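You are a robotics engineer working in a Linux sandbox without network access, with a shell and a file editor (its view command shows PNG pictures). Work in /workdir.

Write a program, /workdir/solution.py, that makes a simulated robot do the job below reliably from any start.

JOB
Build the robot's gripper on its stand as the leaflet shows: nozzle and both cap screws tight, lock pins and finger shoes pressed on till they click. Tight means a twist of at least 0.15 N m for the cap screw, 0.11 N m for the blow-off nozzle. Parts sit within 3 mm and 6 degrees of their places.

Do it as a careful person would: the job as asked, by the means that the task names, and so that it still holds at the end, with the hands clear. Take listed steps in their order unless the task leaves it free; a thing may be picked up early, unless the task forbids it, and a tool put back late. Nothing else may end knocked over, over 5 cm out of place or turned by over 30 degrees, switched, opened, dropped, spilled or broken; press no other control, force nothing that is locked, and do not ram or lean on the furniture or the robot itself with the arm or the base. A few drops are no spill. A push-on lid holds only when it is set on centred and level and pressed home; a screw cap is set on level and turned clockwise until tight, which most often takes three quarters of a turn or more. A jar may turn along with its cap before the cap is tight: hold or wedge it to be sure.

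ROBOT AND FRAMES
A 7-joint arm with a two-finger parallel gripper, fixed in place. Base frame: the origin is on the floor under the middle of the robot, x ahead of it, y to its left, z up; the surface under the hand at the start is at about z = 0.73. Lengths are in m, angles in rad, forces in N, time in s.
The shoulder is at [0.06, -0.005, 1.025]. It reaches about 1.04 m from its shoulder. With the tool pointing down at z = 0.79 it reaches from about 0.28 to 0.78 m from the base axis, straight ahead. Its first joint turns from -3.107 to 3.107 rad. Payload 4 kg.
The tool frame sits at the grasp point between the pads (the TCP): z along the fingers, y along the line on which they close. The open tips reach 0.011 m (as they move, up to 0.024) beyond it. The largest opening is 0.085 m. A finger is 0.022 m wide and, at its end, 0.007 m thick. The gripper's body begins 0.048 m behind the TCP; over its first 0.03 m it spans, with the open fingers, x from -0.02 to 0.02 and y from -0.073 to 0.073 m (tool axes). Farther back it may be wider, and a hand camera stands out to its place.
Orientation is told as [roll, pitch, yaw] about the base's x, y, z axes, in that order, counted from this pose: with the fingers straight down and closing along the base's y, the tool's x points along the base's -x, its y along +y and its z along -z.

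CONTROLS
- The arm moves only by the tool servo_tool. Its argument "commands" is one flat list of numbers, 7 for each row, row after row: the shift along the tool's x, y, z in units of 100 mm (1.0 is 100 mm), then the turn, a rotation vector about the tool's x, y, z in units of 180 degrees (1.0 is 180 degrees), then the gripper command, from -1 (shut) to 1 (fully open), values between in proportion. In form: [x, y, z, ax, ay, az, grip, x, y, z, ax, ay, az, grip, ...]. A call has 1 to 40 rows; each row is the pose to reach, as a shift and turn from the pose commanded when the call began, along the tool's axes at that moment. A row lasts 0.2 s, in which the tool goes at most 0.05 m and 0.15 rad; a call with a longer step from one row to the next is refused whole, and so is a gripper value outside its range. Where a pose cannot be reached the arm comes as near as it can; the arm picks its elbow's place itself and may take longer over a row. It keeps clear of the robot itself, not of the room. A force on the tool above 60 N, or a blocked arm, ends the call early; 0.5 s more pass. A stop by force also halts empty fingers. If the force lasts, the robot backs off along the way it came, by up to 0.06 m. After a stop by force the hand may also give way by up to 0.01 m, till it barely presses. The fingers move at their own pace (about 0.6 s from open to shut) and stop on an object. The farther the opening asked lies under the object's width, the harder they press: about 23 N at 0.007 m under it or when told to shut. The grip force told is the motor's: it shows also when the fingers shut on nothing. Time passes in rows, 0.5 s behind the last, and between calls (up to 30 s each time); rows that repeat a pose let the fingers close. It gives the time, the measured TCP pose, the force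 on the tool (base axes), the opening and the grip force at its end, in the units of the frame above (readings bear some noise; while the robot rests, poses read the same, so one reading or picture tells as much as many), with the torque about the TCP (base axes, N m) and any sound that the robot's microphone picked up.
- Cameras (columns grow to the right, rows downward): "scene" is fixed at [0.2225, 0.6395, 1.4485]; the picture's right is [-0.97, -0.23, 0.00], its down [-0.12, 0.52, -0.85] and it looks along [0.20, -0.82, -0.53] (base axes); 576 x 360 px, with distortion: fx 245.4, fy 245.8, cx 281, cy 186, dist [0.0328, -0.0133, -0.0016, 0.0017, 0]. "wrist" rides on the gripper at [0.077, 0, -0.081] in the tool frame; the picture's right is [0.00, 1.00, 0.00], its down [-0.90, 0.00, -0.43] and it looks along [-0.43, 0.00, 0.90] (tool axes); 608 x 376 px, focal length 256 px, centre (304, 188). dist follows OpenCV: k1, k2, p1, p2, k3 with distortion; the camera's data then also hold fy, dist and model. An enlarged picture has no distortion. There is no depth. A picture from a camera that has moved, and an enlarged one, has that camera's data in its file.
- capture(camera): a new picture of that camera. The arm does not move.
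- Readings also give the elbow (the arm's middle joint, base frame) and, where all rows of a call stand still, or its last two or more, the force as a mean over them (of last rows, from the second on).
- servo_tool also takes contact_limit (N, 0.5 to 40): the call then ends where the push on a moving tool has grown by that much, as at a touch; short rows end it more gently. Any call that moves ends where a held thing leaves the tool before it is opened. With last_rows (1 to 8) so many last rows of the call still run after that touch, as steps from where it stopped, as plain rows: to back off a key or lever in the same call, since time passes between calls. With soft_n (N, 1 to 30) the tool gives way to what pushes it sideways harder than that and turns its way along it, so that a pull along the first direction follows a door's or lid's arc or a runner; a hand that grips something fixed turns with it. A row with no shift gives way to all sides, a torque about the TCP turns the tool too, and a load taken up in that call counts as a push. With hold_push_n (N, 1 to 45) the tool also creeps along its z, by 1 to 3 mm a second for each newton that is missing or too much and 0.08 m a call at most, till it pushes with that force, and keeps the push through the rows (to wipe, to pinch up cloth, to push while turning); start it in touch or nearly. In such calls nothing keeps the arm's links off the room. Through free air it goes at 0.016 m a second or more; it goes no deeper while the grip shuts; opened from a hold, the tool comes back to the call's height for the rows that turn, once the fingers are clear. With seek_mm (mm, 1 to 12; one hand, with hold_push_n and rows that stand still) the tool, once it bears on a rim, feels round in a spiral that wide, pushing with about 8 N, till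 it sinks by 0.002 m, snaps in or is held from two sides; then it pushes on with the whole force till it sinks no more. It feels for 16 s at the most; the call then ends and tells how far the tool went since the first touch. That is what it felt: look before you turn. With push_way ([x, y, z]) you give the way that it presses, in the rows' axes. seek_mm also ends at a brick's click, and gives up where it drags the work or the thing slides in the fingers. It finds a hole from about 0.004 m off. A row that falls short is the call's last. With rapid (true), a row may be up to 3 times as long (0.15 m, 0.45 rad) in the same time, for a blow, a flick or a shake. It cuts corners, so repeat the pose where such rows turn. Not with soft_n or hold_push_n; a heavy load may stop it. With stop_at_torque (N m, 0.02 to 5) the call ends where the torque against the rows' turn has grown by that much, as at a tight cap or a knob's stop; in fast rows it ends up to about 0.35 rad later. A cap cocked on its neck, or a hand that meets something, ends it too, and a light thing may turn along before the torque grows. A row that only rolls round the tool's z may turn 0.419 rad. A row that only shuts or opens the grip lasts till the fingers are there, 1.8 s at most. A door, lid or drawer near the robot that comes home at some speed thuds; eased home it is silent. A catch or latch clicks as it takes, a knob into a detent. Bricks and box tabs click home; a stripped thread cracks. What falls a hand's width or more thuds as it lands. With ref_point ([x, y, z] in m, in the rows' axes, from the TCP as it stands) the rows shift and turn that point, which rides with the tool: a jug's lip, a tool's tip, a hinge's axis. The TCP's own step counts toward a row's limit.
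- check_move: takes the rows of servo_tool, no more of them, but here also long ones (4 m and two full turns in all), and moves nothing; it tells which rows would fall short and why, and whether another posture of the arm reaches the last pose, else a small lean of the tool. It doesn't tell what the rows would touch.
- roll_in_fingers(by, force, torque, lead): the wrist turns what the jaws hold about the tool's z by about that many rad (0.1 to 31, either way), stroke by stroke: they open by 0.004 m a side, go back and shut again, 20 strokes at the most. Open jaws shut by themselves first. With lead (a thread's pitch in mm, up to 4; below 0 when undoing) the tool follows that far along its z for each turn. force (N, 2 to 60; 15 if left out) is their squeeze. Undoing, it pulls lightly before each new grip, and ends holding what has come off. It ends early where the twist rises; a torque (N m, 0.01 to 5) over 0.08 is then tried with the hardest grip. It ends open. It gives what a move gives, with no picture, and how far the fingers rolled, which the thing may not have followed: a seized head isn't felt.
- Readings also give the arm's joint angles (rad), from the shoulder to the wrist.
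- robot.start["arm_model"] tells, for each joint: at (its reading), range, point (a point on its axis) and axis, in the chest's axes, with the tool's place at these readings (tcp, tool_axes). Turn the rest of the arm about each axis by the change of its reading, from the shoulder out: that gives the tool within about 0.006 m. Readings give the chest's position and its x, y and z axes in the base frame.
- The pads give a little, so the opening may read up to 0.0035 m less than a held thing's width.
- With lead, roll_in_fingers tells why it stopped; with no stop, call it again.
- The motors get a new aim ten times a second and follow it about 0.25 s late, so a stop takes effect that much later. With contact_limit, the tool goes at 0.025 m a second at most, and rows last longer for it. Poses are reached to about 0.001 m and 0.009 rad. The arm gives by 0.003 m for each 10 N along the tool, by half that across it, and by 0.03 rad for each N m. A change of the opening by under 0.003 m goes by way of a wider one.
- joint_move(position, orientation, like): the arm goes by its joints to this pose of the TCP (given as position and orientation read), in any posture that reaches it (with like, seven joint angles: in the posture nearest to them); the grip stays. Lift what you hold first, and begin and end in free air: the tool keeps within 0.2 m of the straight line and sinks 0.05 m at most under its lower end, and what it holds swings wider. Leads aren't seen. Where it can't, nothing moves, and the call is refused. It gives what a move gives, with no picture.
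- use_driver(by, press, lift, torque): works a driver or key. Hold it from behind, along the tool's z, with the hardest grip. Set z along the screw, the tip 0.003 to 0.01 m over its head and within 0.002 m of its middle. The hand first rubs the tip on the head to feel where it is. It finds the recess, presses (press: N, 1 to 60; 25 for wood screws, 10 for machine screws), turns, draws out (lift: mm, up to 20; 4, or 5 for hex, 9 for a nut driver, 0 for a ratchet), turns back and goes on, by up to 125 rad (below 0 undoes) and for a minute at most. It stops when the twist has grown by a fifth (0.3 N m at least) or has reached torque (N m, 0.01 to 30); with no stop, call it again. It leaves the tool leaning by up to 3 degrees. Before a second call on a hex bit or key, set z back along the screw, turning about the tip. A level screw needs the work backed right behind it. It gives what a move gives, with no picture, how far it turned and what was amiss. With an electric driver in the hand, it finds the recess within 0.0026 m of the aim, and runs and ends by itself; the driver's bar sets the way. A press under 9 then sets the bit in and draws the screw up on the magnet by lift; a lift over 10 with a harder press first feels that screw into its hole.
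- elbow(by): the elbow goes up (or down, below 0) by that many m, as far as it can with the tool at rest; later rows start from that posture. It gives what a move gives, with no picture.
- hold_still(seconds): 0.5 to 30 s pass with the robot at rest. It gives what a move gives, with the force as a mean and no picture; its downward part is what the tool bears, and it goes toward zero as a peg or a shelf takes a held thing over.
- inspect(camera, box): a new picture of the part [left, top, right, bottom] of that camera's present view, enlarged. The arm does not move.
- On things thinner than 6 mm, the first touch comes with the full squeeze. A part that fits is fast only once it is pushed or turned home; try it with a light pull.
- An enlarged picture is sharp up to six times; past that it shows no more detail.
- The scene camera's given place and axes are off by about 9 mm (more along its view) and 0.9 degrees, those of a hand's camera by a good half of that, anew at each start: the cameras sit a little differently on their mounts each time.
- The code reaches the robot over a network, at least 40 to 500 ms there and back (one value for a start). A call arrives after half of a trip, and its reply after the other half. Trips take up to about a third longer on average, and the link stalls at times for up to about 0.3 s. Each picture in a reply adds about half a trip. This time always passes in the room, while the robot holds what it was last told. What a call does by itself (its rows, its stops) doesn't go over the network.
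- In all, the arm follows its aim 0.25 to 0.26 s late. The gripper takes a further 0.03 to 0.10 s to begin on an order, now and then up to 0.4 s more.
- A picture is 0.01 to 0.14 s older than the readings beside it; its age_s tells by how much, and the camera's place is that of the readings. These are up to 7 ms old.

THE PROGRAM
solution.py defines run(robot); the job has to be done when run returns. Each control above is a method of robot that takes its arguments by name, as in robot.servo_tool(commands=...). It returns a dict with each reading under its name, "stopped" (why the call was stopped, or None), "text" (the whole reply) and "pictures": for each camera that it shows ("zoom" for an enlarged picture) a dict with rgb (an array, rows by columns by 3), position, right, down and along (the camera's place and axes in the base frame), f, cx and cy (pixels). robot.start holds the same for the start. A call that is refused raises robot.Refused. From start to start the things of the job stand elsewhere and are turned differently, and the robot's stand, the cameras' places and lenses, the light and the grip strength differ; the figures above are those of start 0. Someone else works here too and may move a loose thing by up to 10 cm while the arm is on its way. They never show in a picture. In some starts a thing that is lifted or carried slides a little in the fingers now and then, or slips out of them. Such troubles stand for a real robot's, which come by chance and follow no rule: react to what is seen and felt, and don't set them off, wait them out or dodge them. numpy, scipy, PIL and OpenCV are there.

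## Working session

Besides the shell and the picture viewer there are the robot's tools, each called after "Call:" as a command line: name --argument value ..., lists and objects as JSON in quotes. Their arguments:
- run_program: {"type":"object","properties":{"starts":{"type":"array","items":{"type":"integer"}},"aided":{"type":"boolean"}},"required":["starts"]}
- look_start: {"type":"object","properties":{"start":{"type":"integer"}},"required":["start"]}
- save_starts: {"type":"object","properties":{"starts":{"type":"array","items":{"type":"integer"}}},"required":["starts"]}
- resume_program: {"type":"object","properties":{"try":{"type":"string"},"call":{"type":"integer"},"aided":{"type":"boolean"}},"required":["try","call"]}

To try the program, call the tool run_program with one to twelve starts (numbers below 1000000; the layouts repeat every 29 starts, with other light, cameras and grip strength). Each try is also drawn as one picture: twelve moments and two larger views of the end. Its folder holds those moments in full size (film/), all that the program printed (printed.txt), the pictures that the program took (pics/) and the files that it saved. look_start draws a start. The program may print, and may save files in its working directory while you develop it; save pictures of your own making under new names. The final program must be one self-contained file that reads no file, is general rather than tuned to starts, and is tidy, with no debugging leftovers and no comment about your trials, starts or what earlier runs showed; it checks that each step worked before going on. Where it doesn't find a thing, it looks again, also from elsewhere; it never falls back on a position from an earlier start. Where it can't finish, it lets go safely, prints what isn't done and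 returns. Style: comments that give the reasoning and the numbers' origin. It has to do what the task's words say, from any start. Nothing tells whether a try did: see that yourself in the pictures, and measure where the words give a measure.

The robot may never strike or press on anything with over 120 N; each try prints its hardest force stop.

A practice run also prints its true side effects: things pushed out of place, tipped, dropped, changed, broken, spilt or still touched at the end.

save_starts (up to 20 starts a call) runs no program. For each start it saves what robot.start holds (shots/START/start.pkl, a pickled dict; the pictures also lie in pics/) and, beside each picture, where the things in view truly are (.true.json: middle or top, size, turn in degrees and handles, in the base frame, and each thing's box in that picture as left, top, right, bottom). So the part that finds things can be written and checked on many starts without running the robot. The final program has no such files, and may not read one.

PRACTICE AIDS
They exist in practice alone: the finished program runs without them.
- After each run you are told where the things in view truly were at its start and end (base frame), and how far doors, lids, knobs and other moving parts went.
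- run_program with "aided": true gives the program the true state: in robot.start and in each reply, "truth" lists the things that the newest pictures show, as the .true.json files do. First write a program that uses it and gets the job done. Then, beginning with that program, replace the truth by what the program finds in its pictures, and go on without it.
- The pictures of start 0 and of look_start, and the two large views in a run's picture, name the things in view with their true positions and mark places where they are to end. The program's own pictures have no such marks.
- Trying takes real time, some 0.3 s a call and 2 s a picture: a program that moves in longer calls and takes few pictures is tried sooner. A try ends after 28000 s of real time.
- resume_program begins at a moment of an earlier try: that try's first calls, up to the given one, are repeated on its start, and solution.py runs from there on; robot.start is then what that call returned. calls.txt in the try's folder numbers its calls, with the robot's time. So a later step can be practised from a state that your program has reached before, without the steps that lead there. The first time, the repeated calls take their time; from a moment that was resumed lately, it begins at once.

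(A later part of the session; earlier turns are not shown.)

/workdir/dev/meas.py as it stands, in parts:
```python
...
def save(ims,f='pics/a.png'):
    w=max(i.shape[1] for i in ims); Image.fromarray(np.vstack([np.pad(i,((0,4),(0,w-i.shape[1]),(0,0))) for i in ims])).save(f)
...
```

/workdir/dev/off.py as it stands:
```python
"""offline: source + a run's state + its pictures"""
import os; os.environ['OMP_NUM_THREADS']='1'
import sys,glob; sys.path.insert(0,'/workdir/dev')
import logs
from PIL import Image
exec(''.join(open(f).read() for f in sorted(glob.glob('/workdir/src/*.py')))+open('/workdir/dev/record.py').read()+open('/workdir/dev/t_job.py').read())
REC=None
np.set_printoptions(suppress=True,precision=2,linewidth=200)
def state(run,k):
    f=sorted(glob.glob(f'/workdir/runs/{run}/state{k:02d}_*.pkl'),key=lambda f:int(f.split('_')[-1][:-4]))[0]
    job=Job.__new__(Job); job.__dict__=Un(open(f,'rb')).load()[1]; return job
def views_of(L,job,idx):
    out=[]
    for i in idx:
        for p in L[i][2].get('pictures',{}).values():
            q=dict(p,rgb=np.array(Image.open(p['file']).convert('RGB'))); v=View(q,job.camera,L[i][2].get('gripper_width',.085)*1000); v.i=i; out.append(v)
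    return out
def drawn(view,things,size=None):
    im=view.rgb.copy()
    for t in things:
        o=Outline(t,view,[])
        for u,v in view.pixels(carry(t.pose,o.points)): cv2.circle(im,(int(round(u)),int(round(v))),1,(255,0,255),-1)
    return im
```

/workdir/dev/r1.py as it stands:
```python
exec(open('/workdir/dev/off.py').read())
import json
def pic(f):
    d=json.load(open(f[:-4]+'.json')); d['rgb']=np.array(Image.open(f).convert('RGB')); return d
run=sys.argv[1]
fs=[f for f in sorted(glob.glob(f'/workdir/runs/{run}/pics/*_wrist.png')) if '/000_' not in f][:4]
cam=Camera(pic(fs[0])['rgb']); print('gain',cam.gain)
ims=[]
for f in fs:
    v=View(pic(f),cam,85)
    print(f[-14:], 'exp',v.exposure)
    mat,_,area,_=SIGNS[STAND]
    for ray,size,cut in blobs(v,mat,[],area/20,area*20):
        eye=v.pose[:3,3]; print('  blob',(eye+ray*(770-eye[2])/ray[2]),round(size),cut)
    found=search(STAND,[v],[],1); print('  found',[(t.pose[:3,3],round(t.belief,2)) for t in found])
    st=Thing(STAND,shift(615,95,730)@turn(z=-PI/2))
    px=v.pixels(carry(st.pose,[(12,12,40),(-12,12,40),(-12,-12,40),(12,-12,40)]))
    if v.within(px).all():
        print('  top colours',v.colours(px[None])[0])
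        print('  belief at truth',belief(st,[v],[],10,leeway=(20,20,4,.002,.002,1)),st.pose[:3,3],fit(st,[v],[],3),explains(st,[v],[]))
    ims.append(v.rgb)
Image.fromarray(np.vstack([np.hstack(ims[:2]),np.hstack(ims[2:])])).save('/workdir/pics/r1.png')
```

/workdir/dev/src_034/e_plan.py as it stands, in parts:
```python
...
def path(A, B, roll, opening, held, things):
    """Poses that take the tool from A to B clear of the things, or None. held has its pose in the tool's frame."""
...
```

Call:
run_program --starts '[233,235,236,237,239,241,243,244,246,248,251,260]'

```text
start 233: the program ran to its end; ended at 2032 s after 910 calls; force stops 0; side effects: none; picture: runs/034_start233/film.png
truly, at the start (base frame, m): adapter plate middle [0.587, -0.189, 0.737], turned -10.0 degrees; gripper body middle [0.602, -0.341, 0.756], turned 72.0 degrees; steel dowel middle [0.515, 0.04, 0.743], turned -145.0 degrees; jaw sensor middle [0.71, 0.198, 0.751], turned 93.0 degrees; gripper finger middle [0.728, -0.275, 0.758], turned 112.0 degrees; steel dowel middle [0.705, 0.159, 0.743], turned 94.0 degrees; jaw sensor middle [0.479, 0.168, 0.751], turned -80.0 degrees; gripper finger middle [0.775, -0.087, 0.758], turned 30.0 degrees; cap screw middle [0.611, -0.032, 0.753], turned 158.0 degrees; lock pin middle [0.78, 0.055, 0.747], turned -43.0 degrees; finger shoe middle [0.634, 0.265, 0.767], turned -95.0 degrees; cap screw middle [0.542, -0.076, 0.743], turned -40.0 degrees; lock pin middle [0.738, 0.288, 0.747], turned 2.0 degrees; finger shoe middle [0.567, 0.227, 0.767], turned 97.0 degrees; blow-off nozzle middle [0.653, 0.219, 0.788], turned -90.0 degrees
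truly, at the end (base frame, m): adapter plate middle [0.615, 0.028, 0.777], turned -90.0 degrees; gripper body middle [0.604, 0.045, 0.81], turned -90.0 degrees; jaw sensor middle [0.582, 0.07, 0.815], turned 78.0 degrees; gripper finger middle [0.615, 0.012, 0.858], turned -90.0 degrees; jaw sensor middle [0.582, 0.021, 0.815], turned -97.0 degrees; gripper finger middle [0.615, 0.078, 0.858], turned 90.0 degrees; cap screw middle [0.615, 0.111, 0.787], turned 150.0 degrees; lock pin middle [0.615, 0.087, 0.841], turned 26.0 degrees; finger shoe middle [0.615, 0.065, 0.884], turned 89.0 degrees; cap screw middle [0.614, -0.021, 0.787], turned -124.0 degrees; lock pin middle [0.615, 0.003, 0.841], turned 79.0 degrees; finger shoe middle [0.615, 0.025, 0.884], turned 90.0 degrees; blow-off nozzle middle [0.614, -0.053, 0.815], turned -102.0 degrees; t-handle hex key middle [0.746, -0.185, 0.796], turned -90.0 degrees; leaflet middle [0.931, -0.045, 0.863], turned -89.0 degrees
Trouble with mounting the left shoe: the finger shoe has left the fingers.

start 235: the program ran to its end; ended at 1763 s after 744 calls; force stops 0; side effects: none; picture: runs/034_start235/film.png
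truly, at the start (base frame, m): adapter plate middle [0.431, -0.28, 0.737], turned 12.0 degrees; gripper body middle [0.76, -0.141, 0.756], turned 103.0 degrees; steel dowel middle [0.495, 0.099, 0.743], turned 43.0 degrees; jaw sensor middle [0.714, 0.236, 0.751], turned 47.0 degrees; gripper finger middle [0.583, -0.423, 0.758], turned -61.0 degrees; steel dowel middle [0.502, 0.165, 0.743], turned 178.0 degrees; jaw sensor middle [0.468, -0.023, 0.751], turned 44.0 degrees; gripper finger middle [0.514, -0.519, 0.758], turned 83.0 degrees; cap screw middle [0.446, -0.089, 0.743], turned 144.0 degrees; lock pin middle [0.75, 0.099, 0.747], turned -113.0 degrees; finger shoe middle [0.601, 0.149, 0.767], turned 163.0 degrees; cap screw middle [0.527, -0.201, 0.743], turned 65.0 degrees; lock pin middle [0.702, 0.076, 0.747], turned -108.0 degrees; finger shoe middle [0.555, 0.198, 0.767], turned -5.0 degrees; blow-off nozzle middle [0.653, 0.119, 0.788], turned -90.0 degrees; t-handle hex key middle [0.748, -0.285, 0.796], turned -90.0 degrees
truly, at the end (base frame, m): adapter plate middle [0.615, -0.072, 0.777], turned -90.0 degrees; gripper body middle [0.604, -0.055, 0.81], turned -90.0 degrees; jaw sensor middle [0.582, -0.032, 0.815], turned 33.0 degrees; gripper finger middle [0.615, -0.089, 0.858], turned -90.0 degrees; jaw sensor middle [0.582, -0.079, 0.815], turned 45.0 degrees; gripper finger middle [0.615, -0.023, 0.858], turned 90.0 degrees; finger shoe middle [0.615, -0.036, 0.884], turned 90.0 degrees; cap screw middle [0.616, -0.121, 0.787], turned -3.0 degrees; lock pin middle [0.615, -0.097, 0.841], turned 147.0 degrees; finger shoe middle [0.615, -0.076, 0.884], turned -90.0 degrees; blow-off nozzle middle [0.616, -0.153, 0.815], turned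 -120.0 degrees; t-handle hex key middle [0.748, -0.285, 0.796], turned -90.0 degrees; leaflet middle [0.941, -0.076, 0.863], turned -93.0 degrees
Trouble with tightening the screws: the key has slid to the finger tips.

start 236: the program ran to its end; ended at 2590 s after 1280 calls; force stops 0; side effects: none; picture: runs/034_start236/film.png
truly, at the start (base frame, m): adapter plate middle [0.351, -0.118, 0.737], turned -79.0 degrees; gripper body middle [0.61, -0.131, 0.756], turned -87.0 degrees; steel dowel middle [0.465, 0.342, 0.743], turned -29.0 degrees; jaw sensor middle [0.733, 0.392, 0.751], turned 24.0 degrees; gripper finger middle [0.527, -0.014, 0.758], turned -13.0 degrees; steel dowel middle [0.479, 0.075, 0.743], turned 149.0 degrees; jaw sensor middle [0.751, 0.162, 0.751], turned -57.0 degrees; gripper finger middle [0.663, -0.28, 0.758], turned 47.0 degrees; cap screw middle [0.62, 0.015, 0.753], turned -122.0 degrees; lock pin middle [0.427, 0.253, 0.747], turned -117.0 degrees; finger shoe middle [0.632, 0.389, 0.767], turned 27.0 degrees; cap screw middle [0.515, -0.075, 0.743], turned -21.0 degrees; lock pin middle [0.431, 0.356, 0.747], turned 60.0 degrees; finger shoe middle [0.573, 0.326, 0.767], turned 53.0 degrees; blow-off nozzle middle [0.653, 0.269, 0.788], turned -90.0 degrees; t-handle hex key middle [0.748, -0.135, 0.796], turned -90.0 degrees
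truly, at the end (base frame, m): adapter plate middle [0.614, 0.079, 0.777], turned -91.0 degrees; gripper body middle [0.604, 0.095, 0.81], turned -92.0 degrees; jaw sensor middle [0.583, 0.12, 0.815], turned -8.0 degrees; gripper finger middle [0.614, 0.062, 0.858], turned -92.0 degrees; jaw sensor middle [0.581, 0.072, 0.815], turned -21.0 degrees; gripper finger middle [0.616, 0.128, 0.858], turned 88.0 degrees; cap screw middle [0.616, 0.161, 0.787], turned -134.0 degrees; lock pin middle [0.616, 0.137, 0.84], turned -59.0 degrees; finger shoe middle [0.614, 0.075, 0.884], turned 88.0 degrees; lock pin middle [0.613, 0.053, 0.841], turned 102.0 degrees; finger shoe middle [0.615, 0.115, 0.884], turned 89.0 degrees; blow-off nozzle middle [0.613, -0.003, 0.815], turned -119.0 degrees; t-handle hex key middle [0.747, -0.134, 0.796], turned -90.0 degrees; leaflet middle [0.957, 0.047, 0.863], turned -89.0 degrees
Trouble with tightening the screws: the key has slid to the finger tips.
Trouble with tightening the screws: the key has slid to the finger tips.
Trouble with tightening the screws: the hex key has left the fingers.
Trouble with tightening the screws: the hex key has left the fingers.
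Trouble with tightening the screws: the hex key stays 33 mm above its place.
Trouble with mounting the right sensor: the jaw sensor has left the fingers.

start 237: the program ran to its end; ended at 203 s after 89 calls; force stops 0; side effects: none; picture: runs/034_start237/film.png
truly, at the start (base frame, m): adapter plate middle [0.42, -0.384, 0.737], turned 80.0 degrees; gripper body middle [0.654, -0.285, 0.756], turned -64.0 degrees; steel dowel middle [0.632, 0.05, 0.743], turned 179.0 degrees; jaw sensor middle [0.555, 0.326, 0.751], turned 163.0 degrees; gripper finger middle [0.623, -0.448, 0.758], turned 71.0 degrees; steel dowel middle [0.461, -0.021, 0.743], turned -17.0 degrees; jaw sensor middle [0.477, 0.143, 0.751], turned 70.0 degrees; gripper finger middle [0.485, -0.159, 0.758], turned 122.0 degrees; cap screw middle [0.616, -0.144, 0.753], turned -68.0 degrees; lock pin middle [0.516, -0.049, 0.747], turned 106.0 degrees; finger shoe middle [0.605, 0.215, 0.767], turned 114.0 degrees; cap screw middle [0.471, 0.007, 0.743], turned 86.0 degrees; lock pin middle [0.519, 0.148, 0.747], turned -150.0 degrees; finger shoe middle [0.651, 0.229, 0.767], turned -29.0 degrees; blow-off nozzle middle [0.653, 0.119, 0.788], turned -90.0 degrees; t-handle hex key middle [0.748, -0.285, 0.796], turned -90.0 degrees
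truly, at the end (base frame, m): steel dowel middle [0.632, 0.05, 0.743], turned 179.0 degrees; jaw sensor middle [0.555, 0.326, 0.751], turned 163.0 degrees; jaw sensor middle [0.477, 0.143, 0.751], turned 70.0 degrees; finger shoe middle [0.605, 0.215, 0.767], turned 114.0 degrees; lock pin middle [0.519, 0.148, 0.747], turned -150.0 degrees; finger shoe middle [0.651, 0.229, 0.767], turned -29.0 degrees; blow-off nozzle middle [0.653, 0.119, 0.788], turned -90.0 degrees
Trouble with finding the things: the stand is not to be seen.
Trouble with finding the things: the stand is not to be seen.
Trouble with finding the things: the stand is not to be seen.
Trouble with finding the things: the stand is not to be seen.
Trouble with finding the things: the stand is not to be seen.
Trouble with finding the things: the stand is not to be seen.
Trouble with finding the things: the stand is not to be seen.
Trouble with finding the things: the stand is not to be seen.
Not done: finding the things, clearing the stand, mounting the plate, mounting the left dowel, mounting the right dowel, mounting the body, mounting the left screw, mounting the right screw, tightening the screws, putting the key back, mounting the nozzle, tightening the nozzle, mounting the left sensor, mounting the right sensor, mounting the left finger, mounting the right finger, mounting the left pin, mounting the right pin, mounting the left shoe, mounting the right shoe.

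start 239: the program ran to its end; ended at 1700 s after 781 calls; force stops 0; side effects: none; picture: runs/034_start239/film.png
truly, at the start (base frame, m): adapter plate middle [0.736, 0.031, 0.737], turned 107.0 degrees; gripper body middle [0.618, -0.211, 0.756], turned 55.0 degrees; jaw sensor middle [0.567, -0.037, 0.748], turned 70.0 degrees; gripper finger middle [0.479, -0.093, 0.758], turned -93.0 degrees; steel dowel middle [0.74, 0.274, 0.743], turned -79.0 degrees; jaw sensor middle [0.697, 0.386, 0.751], turned -150.0 degrees; gripper finger middle [0.731, -0.376, 0.758], turned -55.0 degrees; cap screw middle [0.701, 0.251, 0.735], turned 139.0 degrees; lock pin middle [0.53, 0.407, 0.747], turned -157.0 degrees; finger shoe middle [0.644, 0.33, 0.767], turned -23.0 degrees; cap screw middle [0.637, -0.01, 0.753], turned 58.0 degrees; lock pin middle [0.46, 0.416, 0.747], turned -174.0 degrees; finger shoe middle [0.584, 0.308, 0.767], turned -30.0 degrees; blow-off nozzle middle [0.653, 0.219, 0.788], turned -90.0 degrees; t-handle hex key middle [0.748, -0.185, 0.796], turned -90.0 degrees
truly, at the end (base frame, m): adapter plate middle [0.615, 0.028, 0.777], turned -90.0 degrees; gripper body middle [0.604, 0.044, 0.81], turned -90.0 degrees; jaw sensor middle [0.582, 0.068, 0.815], turned -32.0 degrees; gripper finger middle [0.616, 0.011, 0.858], turned -90.0 degrees; jaw sensor middle [0.582, 0.02, 0.815], turned -180.0 degrees; gripper finger middle [0.615, 0.077, 0.858], turned 90.0 degrees; cap screw middle [0.615, -0.021, 0.787], turned 4.0 degrees; lock pin middle [0.615, 0.086, 0.841], turned -127.0 degrees; finger shoe middle [0.616, 0.024, 0.884], turned -90.0 degrees; cap screw middle [0.615, 0.111, 0.787], turned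 -154.0 degrees; lock pin middle [0.616, 0.002, 0.841], turned 52.0 degrees; finger shoe middle [0.615, 0.064, 0.884], turned -90.0 degrees; blow-off nozzle middle [0.615, -0.053, 0.815], turned -101.0 degrees; t-handle hex key middle [0.749, -0.186, 0.796], turned -90.0 degrees; leaflet middle [0.931, 0.07, 0.863], turned -88.0 degrees

start 241: the program ran to its end; ended at 1776 s after 834 calls; force stops 0; side effects: none; picture: runs/034_start241/film.png
truly, at the start (base frame, m): adapter plate middle [0.448, -0.072, 0.737], turned 127.0 degrees; gripper body middle [0.756, -0.069, 0.756], turned 74.0 degrees; steel dowel middle [0.674, 0.269, 0.743], turned 84.0 degrees; jaw sensor middle [0.5, -0.109, 0.765], turned -66.0 degrees; gripper finger middle [0.386, -0.323, 0.758], turned 69.0 degrees; steel dowel middle [0.468, -0.094, 0.757], turned 82.0 degrees; jaw sensor middle [0.536, -0.065, 0.751], turned 6.0 degrees; gripper finger middle [0.626, -0.461, 0.758], turned 163.0 degrees; cap screw middle [0.644, 0.027, 0.743], turned 37.0 degrees; lock pin middle [0.71, 0.163, 0.738], turned -90.0 degrees; finger shoe middle [0.564, 0.073, 0.767], turned -60.0 degrees; cap screw middle [0.606, 0.003, 0.743], turned -120.0 degrees; lock pin middle [0.644, 0.255, 0.747], turned -87.0 degrees; finger shoe middle [0.619, 0.085, 0.767], turned 171.0 degrees; blow-off nozzle middle [0.653, 0.069, 0.788], turned -90.0 degrees
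truly, at the end (base frame, m): adapter plate middle [0.615, -0.121, 0.777], turned -91.0 degrees; gripper body middle [0.604, -0.105, 0.81], turned -91.0 degrees; jaw sensor middle [0.582, -0.081, 0.815], turned -71.0 degrees; gripper finger middle [0.615, -0.072, 0.858], turned 89.0 degrees; jaw sensor middle [0.582, -0.129, 0.815], turned 21.0 degrees; gripper finger middle [0.615, -0.138, 0.858], turned -90.0 degrees; cap screw middle [0.614, -0.171, 0.787], turned 36.0 degrees; lock pin middle [0.614, -0.147, 0.841], turned -108.0 degrees; finger shoe middle [0.615, -0.085, 0.884], turned -91.0 degrees; cap screw middle [0.616, -0.039, 0.787], turned -144.0 degrees; lock pin middle [0.615, -0.063, 0.841], turned 92.0 degrees; finger shoe middle [0.615, -0.125, 0.884], turned 90.0 degrees; blow-off nozzle middle [0.614, -0.203, 0.815], turned -100.0 degrees; t-handle hex key middle [0.746, -0.335, 0.796], turned -90.0 degrees; leaflet middle [0.947, -0.172, 0.863], turned -90.0 degrees

start 243: the program ran to its end; ended at 1604 s after 668 calls; force stops 0; side effects: none; picture: runs/034_start243/film.png
truly, at the start (base frame, m): adapter plate middle [0.488, -0.279, 0.737], turned -125.0 degrees; gripper body middle [0.457, -0.056, 0.756], turned 85.0 degrees; steel dowel middle [0.793, 0.275, 0.743], turned 156.0 degrees; jaw sensor middle [0.584, -0.051, 0.751], turned -85.0 degrees; gripper finger middle [0.691, -0.09, 0.758], turned -173.0 degrees; steel dowel middle [0.638, 0.003, 0.753], turned -64.0 degrees; jaw sensor middle [0.508, 0.287, 0.751], turned 135.0 degrees; gripper finger middle [0.66, -0.274, 0.758], turned 52.0 degrees; cap screw middle [0.758, 0.109, 0.743], turned 100.0 degrees; lock pin middle [0.571, 0.295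, 0.755], turned 45.0 degrees; finger shoe middle [0.62, 0.241, 0.767], turned 118.0 degrees; cap screw middle [0.792, -0.052, 0.743], turned 139.0 degrees; lock pin middle [0.517, 0.232, 0.747], turned 34.0 degrees; finger shoe middle [0.622, 0.288, 0.767], turned 89.0 degrees; blow-off nozzle middle [0.703, 0.219, 0.788], turned -90.0 degrees
truly, at the end (base frame, m): adapter plate middle [0.664, 0.028, 0.777], turned -91.0 degrees; gripper body middle [0.654, 0.044, 0.81], turned -91.0 degrees; jaw sensor middle [0.632, 0.068, 0.815], turned -100.0 degrees; gripper finger middle [0.665, 0.011, 0.858], turned -91.0 degrees; jaw sensor middle [0.632, 0.021, 0.815], turned 104.0 degrees; gripper finger middle [0.665, 0.077, 0.858], turned 89.0 degrees; cap screw middle [0.665, 0.111, 0.787], turned -13.0 degrees; lock pin middle [0.665, 0.002, 0.841], turned 120.0 degrees; finger shoe middle [0.665, 0.024, 0.884], turned 89.0 degrees; cap screw middle [0.664, -0.021, 0.787], turned -140.0 degrees; lock pin middle [0.665, 0.086, 0.841], turned 93.0 degrees; finger shoe middle [0.665, 0.064, 0.884], turned 88.0 degrees; blow-off nozzle middle [0.664, -0.053, 0.815], turned -105.0 degrees; t-handle hex key middle [0.796, -0.185, 0.796], turned -90.0 degrees; leaflet middle [0.943, 0.074, 0.863], turned -89.0 degrees

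start 244: the program ran to its end; ended at 1717 s after 777 calls; force stops 0; side effects: none; picture: runs/034_start244/film.png
truly, at the start (base frame, m): adapter plate middle [0.426, -0.345, 0.737], turned -63.0 degrees; gripper body middle [0.613, -0.247, 0.756], turned -22.0 degrees; steel dowel middle [0.513, 0.072, 0.743], turned 24.0 degrees; jaw sensor middle [0.744, -0.035, 0.751], turned 167.0 degrees; gripper finger middle [0.58, -0.439, 0.758], turned 43.0 degrees; steel dowel middle [0.651, 0.063, 0.743], turned -170.0 degrees; jaw sensor middle [0.492, 0.272, 0.751], turned 129.0 degrees; gripper finger middle [0.76, -0.147, 0.758], turned 129.0 degrees; cap screw middle [0.709, 0.103, 0.743], turned 67.0 degrees; lock pin middle [0.496, -0.114, 0.747], turned -43.0 degrees; finger shoe middle [0.649, 0.159, 0.767], turned 81.0 degrees; cap screw middle [0.553, 0.333, 0.743], turned -10.0 degrees; lock pin middle [0.493, 0.178, 0.747], turned 58.0 degrees; finger shoe middle [0.595, 0.16, 0.767], turned -1.0 degrees; blow-off nozzle middle [0.653, 0.119, 0.788], turned -90.0 degrees; t-handle hex key middle [0.748, -0.285, 0.796], turned -90.0 degrees
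truly, at the end (base frame, m): adapter plate middle [0.615, -0.071, 0.777], turned -91.0 degrees; gripper body middle [0.604, -0.055, 0.81], turned -91.0 degrees; jaw sensor middle [0.582, -0.031, 0.815], turned 168.0 degrees; gripper finger middle [0.616, -0.022, 0.858], turned 89.0 degrees; jaw sensor middle [0.582, -0.079, 0.815], turned 99.0 degrees; gripper finger middle [0.615, -0.088, 0.858], turned -91.0 degrees; cap screw middle [0.614, -0.121, 0.787], turned -52.0 degrees; lock pin middle [0.616, -0.014, 0.841], turned -119.0 degrees; finger shoe middle [0.615, -0.075, 0.884], turned 90.0 degrees; cap screw middle [0.616, 0.011, 0.787], turned 40.0 degrees; lock pin middle [0.615, -0.098, 0.841], turned -58.0 degrees; finger shoe middle [0.615, -0.035, 0.884], turned -91.0 degrees; blow-off nozzle middle [0.614, -0.153, 0.815], turned -116.0 degrees; t-handle hex key middle [0.749, -0.285, 0.796], turned -90.0 degrees; leaflet middle [0.933, -0.044, 0.863], turned -90.0 degrees
Trouble with tightening the screws: the key has slid to the finger tips.
Trouble with mounting the left finger: the finger has left the fingers.

start 246: the program ran to its end; ended at 1740 s after 726 calls; force stops 0; side effects: none; picture: runs/034_start246/film.png
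truly, at the start (base frame, m): adapter plate middle [0.557, -0.382, 0.737], turned 15.0 degrees; gripper body middle [0.469, -0.248, 0.756], turned -15.0 degrees; jaw sensor middle [0.709, 0.063, 0.751], turned 71.0 degrees; gripper finger middle [0.675, -0.29, 0.758], turned -79.0 degrees; steel dowel middle [0.516, -0.068, 0.743], turned 132.0 degrees; jaw sensor middle [0.722, 0.122, 0.738], turned -85.0 degrees; gripper finger middle [0.845, -0.407, 0.758], turned 144.0 degrees; lock pin middle [0.784, -0.027, 0.747], turned 107.0 degrees; finger shoe middle [0.639, 0.128, 0.767], turned -95.0 degrees; cap screw middle [0.779, -0.187, 0.743], turned 15.0 degrees; lock pin middle [0.63, -0.021, 0.758], turned -125.0 degrees; finger shoe middle [0.593, 0.167, 0.767], turned -159.0 degrees; blow-off nozzle middle [0.653, 0.069, 0.788], turned -90.0 degrees; t-handle hex key middle [0.748, -0.335, 0.796], turned -90.0 degrees
truly, at the end (base frame, m): adapter plate middle [0.615, -0.121, 0.777], turned -90.0 degrees; gripper body middle [0.604, -0.105, 0.81], turned -91.0 degrees; jaw sensor middle [0.582, -0.08, 0.815], turned 71.0 degrees; gripper finger middle [0.615, -0.072, 0.858], turned 89.0 degrees; jaw sensor middle [0.581, -0.128, 0.815], turned -46.0 degrees; gripper finger middle [0.614, -0.138, 0.858], turned -91.0 degrees; lock pin middle [0.614, -0.147, 0.841], turned -179.0 degrees; finger shoe middle [0.615, -0.085, 0.884], turned -91.0 degrees; cap screw middle [0.614, -0.171, 0.787], turned 114.0 degrees; lock pin middle [0.615, -0.063, 0.841], turned 24.0 degrees; finger shoe middle [0.614, -0.125, 0.884], turned 89.0 degrees; blow-off nozzle middle [0.614, -0.203, 0.815], turned -113.0 degrees; t-handle hex key middle [0.746, -0.335, 0.796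], turned -90.0 degrees; leaflet middle [0.928, -0.016, 0.863], turned -91.0 degrees

start 248: the program ran to its end; ended at 1635 s after 747 calls; force stops 0; side effects: none; picture: runs/034_start248/film.png
truly, at the start (base frame, m): adapter plate middle [0.648, -0.42, 0.737], turned -120.0 degrees; gripper body middle [0.51, -0.355, 0.756], turned -91.0 degrees; steel dowel middle [0.798, 0.144, 0.743], turned 54.0 degrees; jaw sensor middle [0.625, -0.003, 0.751], turned 49.0 degrees; gripper finger middle [0.721, -0.28, 0.758], turned 29.0 degrees; jaw sensor middle [0.538, -0.2, 0.751], turned 47.0 degrees; gripper finger middle [0.815, -0.424, 0.758], turned 163.0 degrees; cap screw middle [0.559, 0.112, 0.743], turned -28.0 degrees; lock pin middle [0.75, -0.099, 0.747], turned 118.0 degrees; finger shoe middle [0.688, 0.195, 0.767], turned 107.0 degrees; cap screw middle [0.6, -0.191, 0.743], turned 25.0 degrees; lock pin middle [0.672, -0.192, 0.758], turned 133.0 degrees; finger shoe middle [0.672, 0.125, 0.767], turned -137.0 degrees; blow-off nozzle middle [0.703, 0.069, 0.788], turned -90.0 degrees
truly, at the end (base frame, m): adapter plate middle [0.665, -0.122, 0.777], turned -90.0 degrees; gripper body middle [0.654, -0.105, 0.81], turned -90.0 degrees; jaw sensor middle [0.632, -0.081, 0.815], turned 64.0 degrees; gripper finger middle [0.666, -0.072, 0.858], turned 90.0 degrees; jaw sensor middle [0.632, -0.129, 0.815], turned 77.0 degrees; gripper finger middle [0.665, -0.139, 0.858], turned -90.0 degrees; lock pin middle [0.665, -0.147, 0.841], turned 44.0 degrees; finger shoe middle [0.666, -0.085, 0.884], turned 90.0 degrees; cap screw middle [0.665, -0.171, 0.787], turned -77.0 degrees; lock pin middle [0.665, -0.063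, 0.841], turned 56.0 degrees; finger shoe middle [0.665, -0.126, 0.884], turned 90.0 degrees; blow-off nozzle middle [0.665, -0.203, 0.815], turned -100.0 degrees; t-handle hex key middle [0.798, -0.333, 0.796], turned -85.0 degrees; leaflet middle [0.956, -0.171, 0.863], turned -87.0 degrees
Trouble with mounting the right finger: there is no free way for the hand.

start 251: the program ran to its end; ended at 1195 s after 694 calls; force stops 0; side effects: none; picture: runs/034_start251/film.png
truly, at the start (base frame, m): adapter plate middle [0.404, -0.072, 0.737], turned -16.0 degrees; gripper body middle [0.579, -0.429, 0.756], turned -31.0 degrees; steel dowel middle [0.57, 0.056, 0.753], turned 40.0 degrees; jaw sensor middle [0.708, 0.105, 0.751], turned -58.0 degrees; gripper finger middle [0.431, -0.227, 0.758], turned 170.0 degrees; steel dowel middle [0.601, 0.128, 0.753], turned 124.0 degrees; jaw sensor middle [0.721, 0.26, 0.751], turned -53.0 degrees; gripper finger middle [0.621, -0.215, 0.758], turned 107.0 degrees; cap screw middle [0.57, 0.026, 0.753], turned -140.0 degrees; lock pin middle [0.46, 0.025, 0.747], turned -177.0 degrees; finger shoe middle [0.613, 0.317, 0.767], turned 161.0 degrees; cap screw middle [0.715, 0.218, 0.743], turned 106.0 degrees; lock pin middle [0.695, -0.011, 0.747], turned -67.0 degrees; finger shoe middle [0.655, 0.321, 0.767], turned -170.0 degrees; blow-off nozzle middle [0.653, 0.219, 0.788], turned -90.0 degrees; t-handle hex key middle [0.748, -0.185, 0.796], turned -90.0 degrees
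truly, at the end (base frame, m): adapter plate middle [0.404, -0.072, 0.737], turned -16.0 degrees; gripper body middle [0.579, -0.429, 0.756], turned -31.0 degrees; steel dowel middle [0.57, 0.056, 0.753], turned 40.0 degrees; jaw sensor middle [0.708, 0.105, 0.751], turned -58.0 degrees; gripper finger middle [0.431, -0.227, 0.758], turned 170.0 degrees; steel dowel middle [0.601, 0.128, 0.753], turned 124.0 degrees; jaw sensor middle [0.721, 0.26, 0.751], turned -53.0 degrees; gripper finger middle [0.621, -0.215, 0.758], turned 107.0 degrees; cap screw middle [0.57, 0.026, 0.753], turned -140.0 degrees; lock pin middle [0.46, 0.025, 0.747], turned -177.0 degrees; finger shoe middle [0.613, 0.317, 0.767], turned 161.0 degrees; cap screw middle [0.715, 0.218, 0.743], turned 106.0 degrees; lock pin middle [0.695, -0.011, 0.747], turned -67.0 degrees; finger shoe middle [0.655, 0.321, 0.767], turned -170.0 degrees; blow-off nozzle middle [0.653, 0.219, 0.788], turned -90.0 degrees; t-handle hex key middle [0.748, -0.185, 0.796], turned -90.0 degrees
Trouble with clearing the stand: the cap screw is not to be seen.
Trouble with clearing the stand: the cap screw is not to be seen.
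Trouble with clearing the stand: the cap screw is not to be seen.
Trouble with clearing the stand: the cap screw is not to be seen.
Trouble with clearing the stand: the cap screw is not to be seen.
Trouble with clearing the stand: the cap screw is not to be seen.
Trouble with clearing the stand: the cap screw is not to be seen.
Trouble with clearing the stand: the cap screw is not to be seen.
Not done: clearing the stand, mounting the plate, mounting the left dowel, mounting the right dowel, mounting the body, mounting the left screw, mounting the right screw, tightening the screws, putting the key back, mounting the nozzle, tightening the nozzle, mounting the left sensor, mounting the right sensor, mounting the left finger, mounting the right finger, mounting the left pin, mounting the right pin, mounting the left shoe, mounting the right shoe.

start 260: the program ran to its end; ended at 3191 s after 1471 calls; force stops 0; side effects: none; picture: runs/034_start260/film.png
truly, at the start (base frame, m): adapter plate middle [0.535, -0.312, 0.737], turned -98.0 degrees; gripper body middle [0.833, -0.067, 0.756], turned -88.0 degrees; steel dowel middle [0.646, 0.342, 0.743], turned -109.0 degrees; jaw sensor middle [0.562, -0.12, 0.751], turned -105.0 degrees; gripper finger middle [0.656, -0.231, 0.758], turned 17.0 degrees; jaw sensor middle [0.603, 0.061, 0.751], turned -103.0 degrees; gripper finger middle [0.737, -0.269, 0.758], turned 81.0 degrees; cap screw middle [0.683, -0.102, 0.753], turned 157.0 degrees; lock pin middle [0.785, 0.084, 0.756], turned 115.0 degrees; finger shoe middle [0.744, 0.228, 0.767], turned -121.0 degrees; cap screw middle [0.698, -0.185, 0.735], turned 46.0 degrees; lock pin middle [0.724, 0.286, 0.756], turned -80.0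 degrees; finger shoe middle [0.679, 0.133, 0.767], turned -154.0 degrees; blow-off nozzle middle [0.753, 0.119, 0.788], turned -90.0 degrees
truly, at the end (base frame, m): adapter plate middle [0.716, -0.072, 0.777], turned -90.0 degrees; gripper body middle [0.704, -0.055, 0.81], turned -90.0 degrees; jaw sensor middle [0.682, -0.031, 0.815], turned -90.0 degrees; gripper finger middle [0.715, -0.022, 0.858], turned 90.0 degrees; jaw sensor middle [0.683, -0.079, 0.815], turned -118.0 degrees; gripper finger middle [0.715, -0.088, 0.858], turned -89.0 degrees; cap screw middle [0.715, 0.011, 0.787], turned 6.0 degrees; lock pin middle [0.716, -0.097, 0.841], turned 22.0 degrees; finger shoe middle [0.715, -0.035, 0.884], turned 90.0 degrees; cap screw middle [0.716, -0.121, 0.787], turned -12.0 degrees; lock pin middle [0.715, -0.013, 0.84], turned 175.0 degrees; finger shoe middle [0.715, -0.075, 0.884], turned 90.0 degrees; blow-off nozzle middle [0.716, -0.153, 0.815], turned -116.0 degrees; t-handle hex key middle [0.847, -0.286, 0.796], turned -90.0 degrees; leaflet middle [0.989, -0.052, 0.863], turned -89.0 degrees
Trouble with mounting the body: the gripper body could not be taken up.
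Trouble with tightening the screws: the key has turned in the fingers.
Trouble with putting the key back: the key is not seen in its holder.
Trouble with putting the key back: the hex key stays 26 mm above its place.
```

```bash
cd /workdir && sed -i 's/shift(615,95,730)/shift(615,float(sys.argv[2]),730)/' dev/r1.py && python3 dev/r1.py 032_start207 95 | grep -c found; python3 dev/r1.py 034_start237 -55
```

```text
4
gain [1.23 0.84 1.47]
/004_wrist.png exp 0.0
  blob [ 679.58 -272.62  770.  ] 614 False
  blob [ 634.4  -426.09  770.  ] 367 False
  blob [ 651.76 -286.9   770.  ] 685 False
  blob [ 638.21 -218.34  770.  ] 700 False
  blob [ 633.3  -151.09  770.  ] 323 False
  blob [ 598.63 -149.91  770.  ] 264 False
  blob [615.74 -48.94 770.  ] 484 False
  found []
  top colours [[0.09 0.09 0.71]
 [0.18 0.18 0.68]
 [0.11 0.11 0.71]
 [0.11 0.11 0.71]]
  belief at truth 0.0 [620.4  -50.06 731.18] 0.5450384528059206 -0.2250648
/007_wrist.png exp 0.0
  found []
  top colours [[0.16 0.16 0.69]
 [0.16 0.16 0.69]
 [0.2  0.2  0.68]
 [0.16 0.16 0.69]]
  belief at truth 0.0 [615.87 -50.12 730.55] 0.5958137528002732 -0.27997133
/009_wrist.png exp 0.0
  found []
  top colours [[0.55 0.34 0.47]
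 [0.27 0.27 0.65]
 [0.44 0.35 0.57]
 [0.43 0.34 0.57]]
  belief at truth 0.0 [623.12 -54.36 731.29] 0.6268813539951679 -0.24834123
/013_wrist.png exp 0.0
  found []
  top colours [[ 0.53  0.32  0.33]
 [ 0.55  0.3   0.32]
 [ 0.53  0.31  0.06]
 [ 0.55  0.13 -0.84]]
  belief at truth 0.0 [611.19 -54.19 729.67] 0.7770054217798396 -0.52000004
```

View /workdir/pics/r1.png

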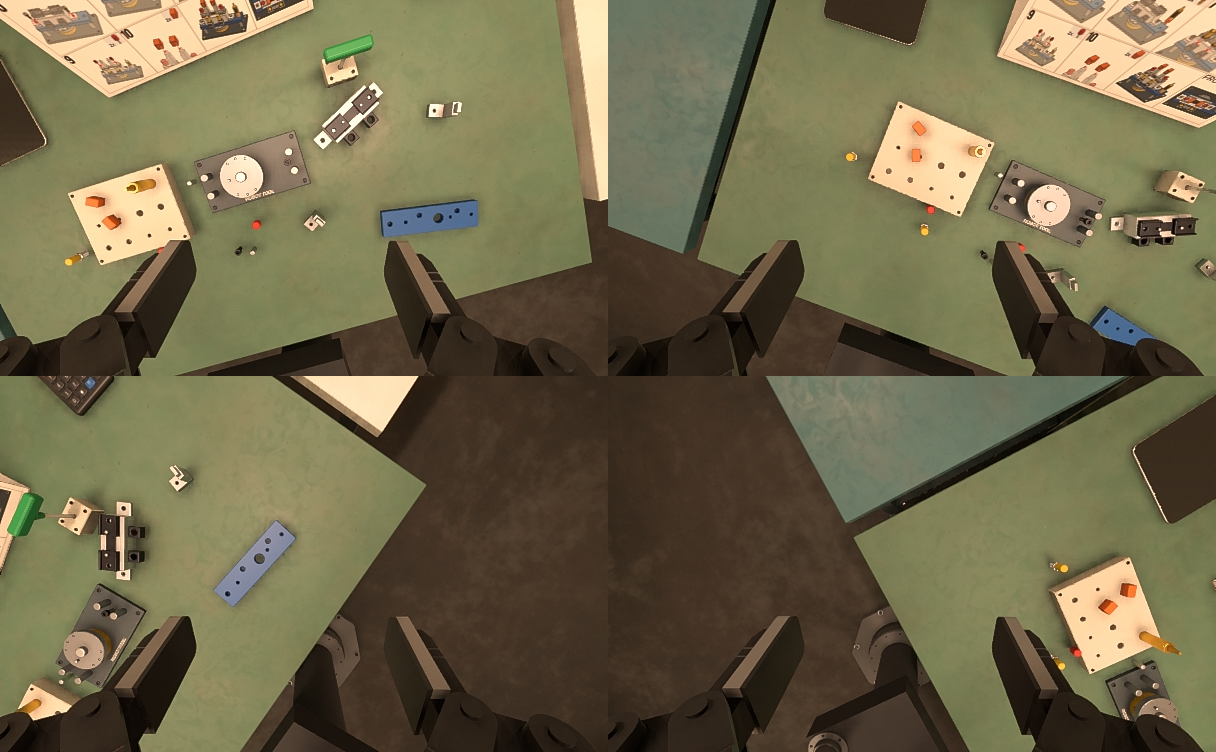

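```bash
cd /workdir && python3 - <<'E'
import glob,os
from PIL import Image,ImageDraw
fs=sorted(glob.glob('/workdir/runs/034_start251/pics/*.png'),key=lambda f:int(os.path.basename(f).split('_')[0]))
print(len(fs),[os.path.basename(f)[:-4] for f in fs[:60]])
W=Image.new('RGB',(1520,940))
for k,f in enumerate(fs[26:51]):
    im=Image.open(f).convert('RGB'); im.thumbnail((304,188)); ImageDraw.Draw(im).text((3,3),os.path.basename(f),fill=(255,0,255)); W.paste(im,(k%5*304,k//5*188))
W.save('/workdir/pics/r2.png')
E
```

```text
319 ['000_scene', '000_wrist', '004_wrist', '007_zoom', '009_zoom', '012_zoom', '014_zoom', '019_zoom', '022_zoom', '024_wrist', '027_zoom', '029_zoom', '032_zoom', '034_zoom', '037_zoom', '039_zoom', '042_zoom', '044_zoom', '047_zoom', '049_zoom', '052_zoom', '054_zoom', '057_zoom', '059_zoom', '062_zoom', '064_zoom', '067_zoom', '069_zoom', '072_zoom', '074_zoom', '077_zoom', '082_zoom', '085_zoom', '087_zoom', '090_zoom', '095_zoom', '098_zoom', '100_zoom', '102_zoom', '105_zoom', '107_zoom', '109_zoom', '111_zoom', '114_zoom', '116_zoom', '118_zoom', '120_zoom', '123_zoom', '125_zoom', '127_zoom', '132_zoom', '134_zoom', '136_zoom', '138_zoom', '141_zoom', '143_zoom', '146_zoom', '150_zoom', '153_zoom', '155_zoom']
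```

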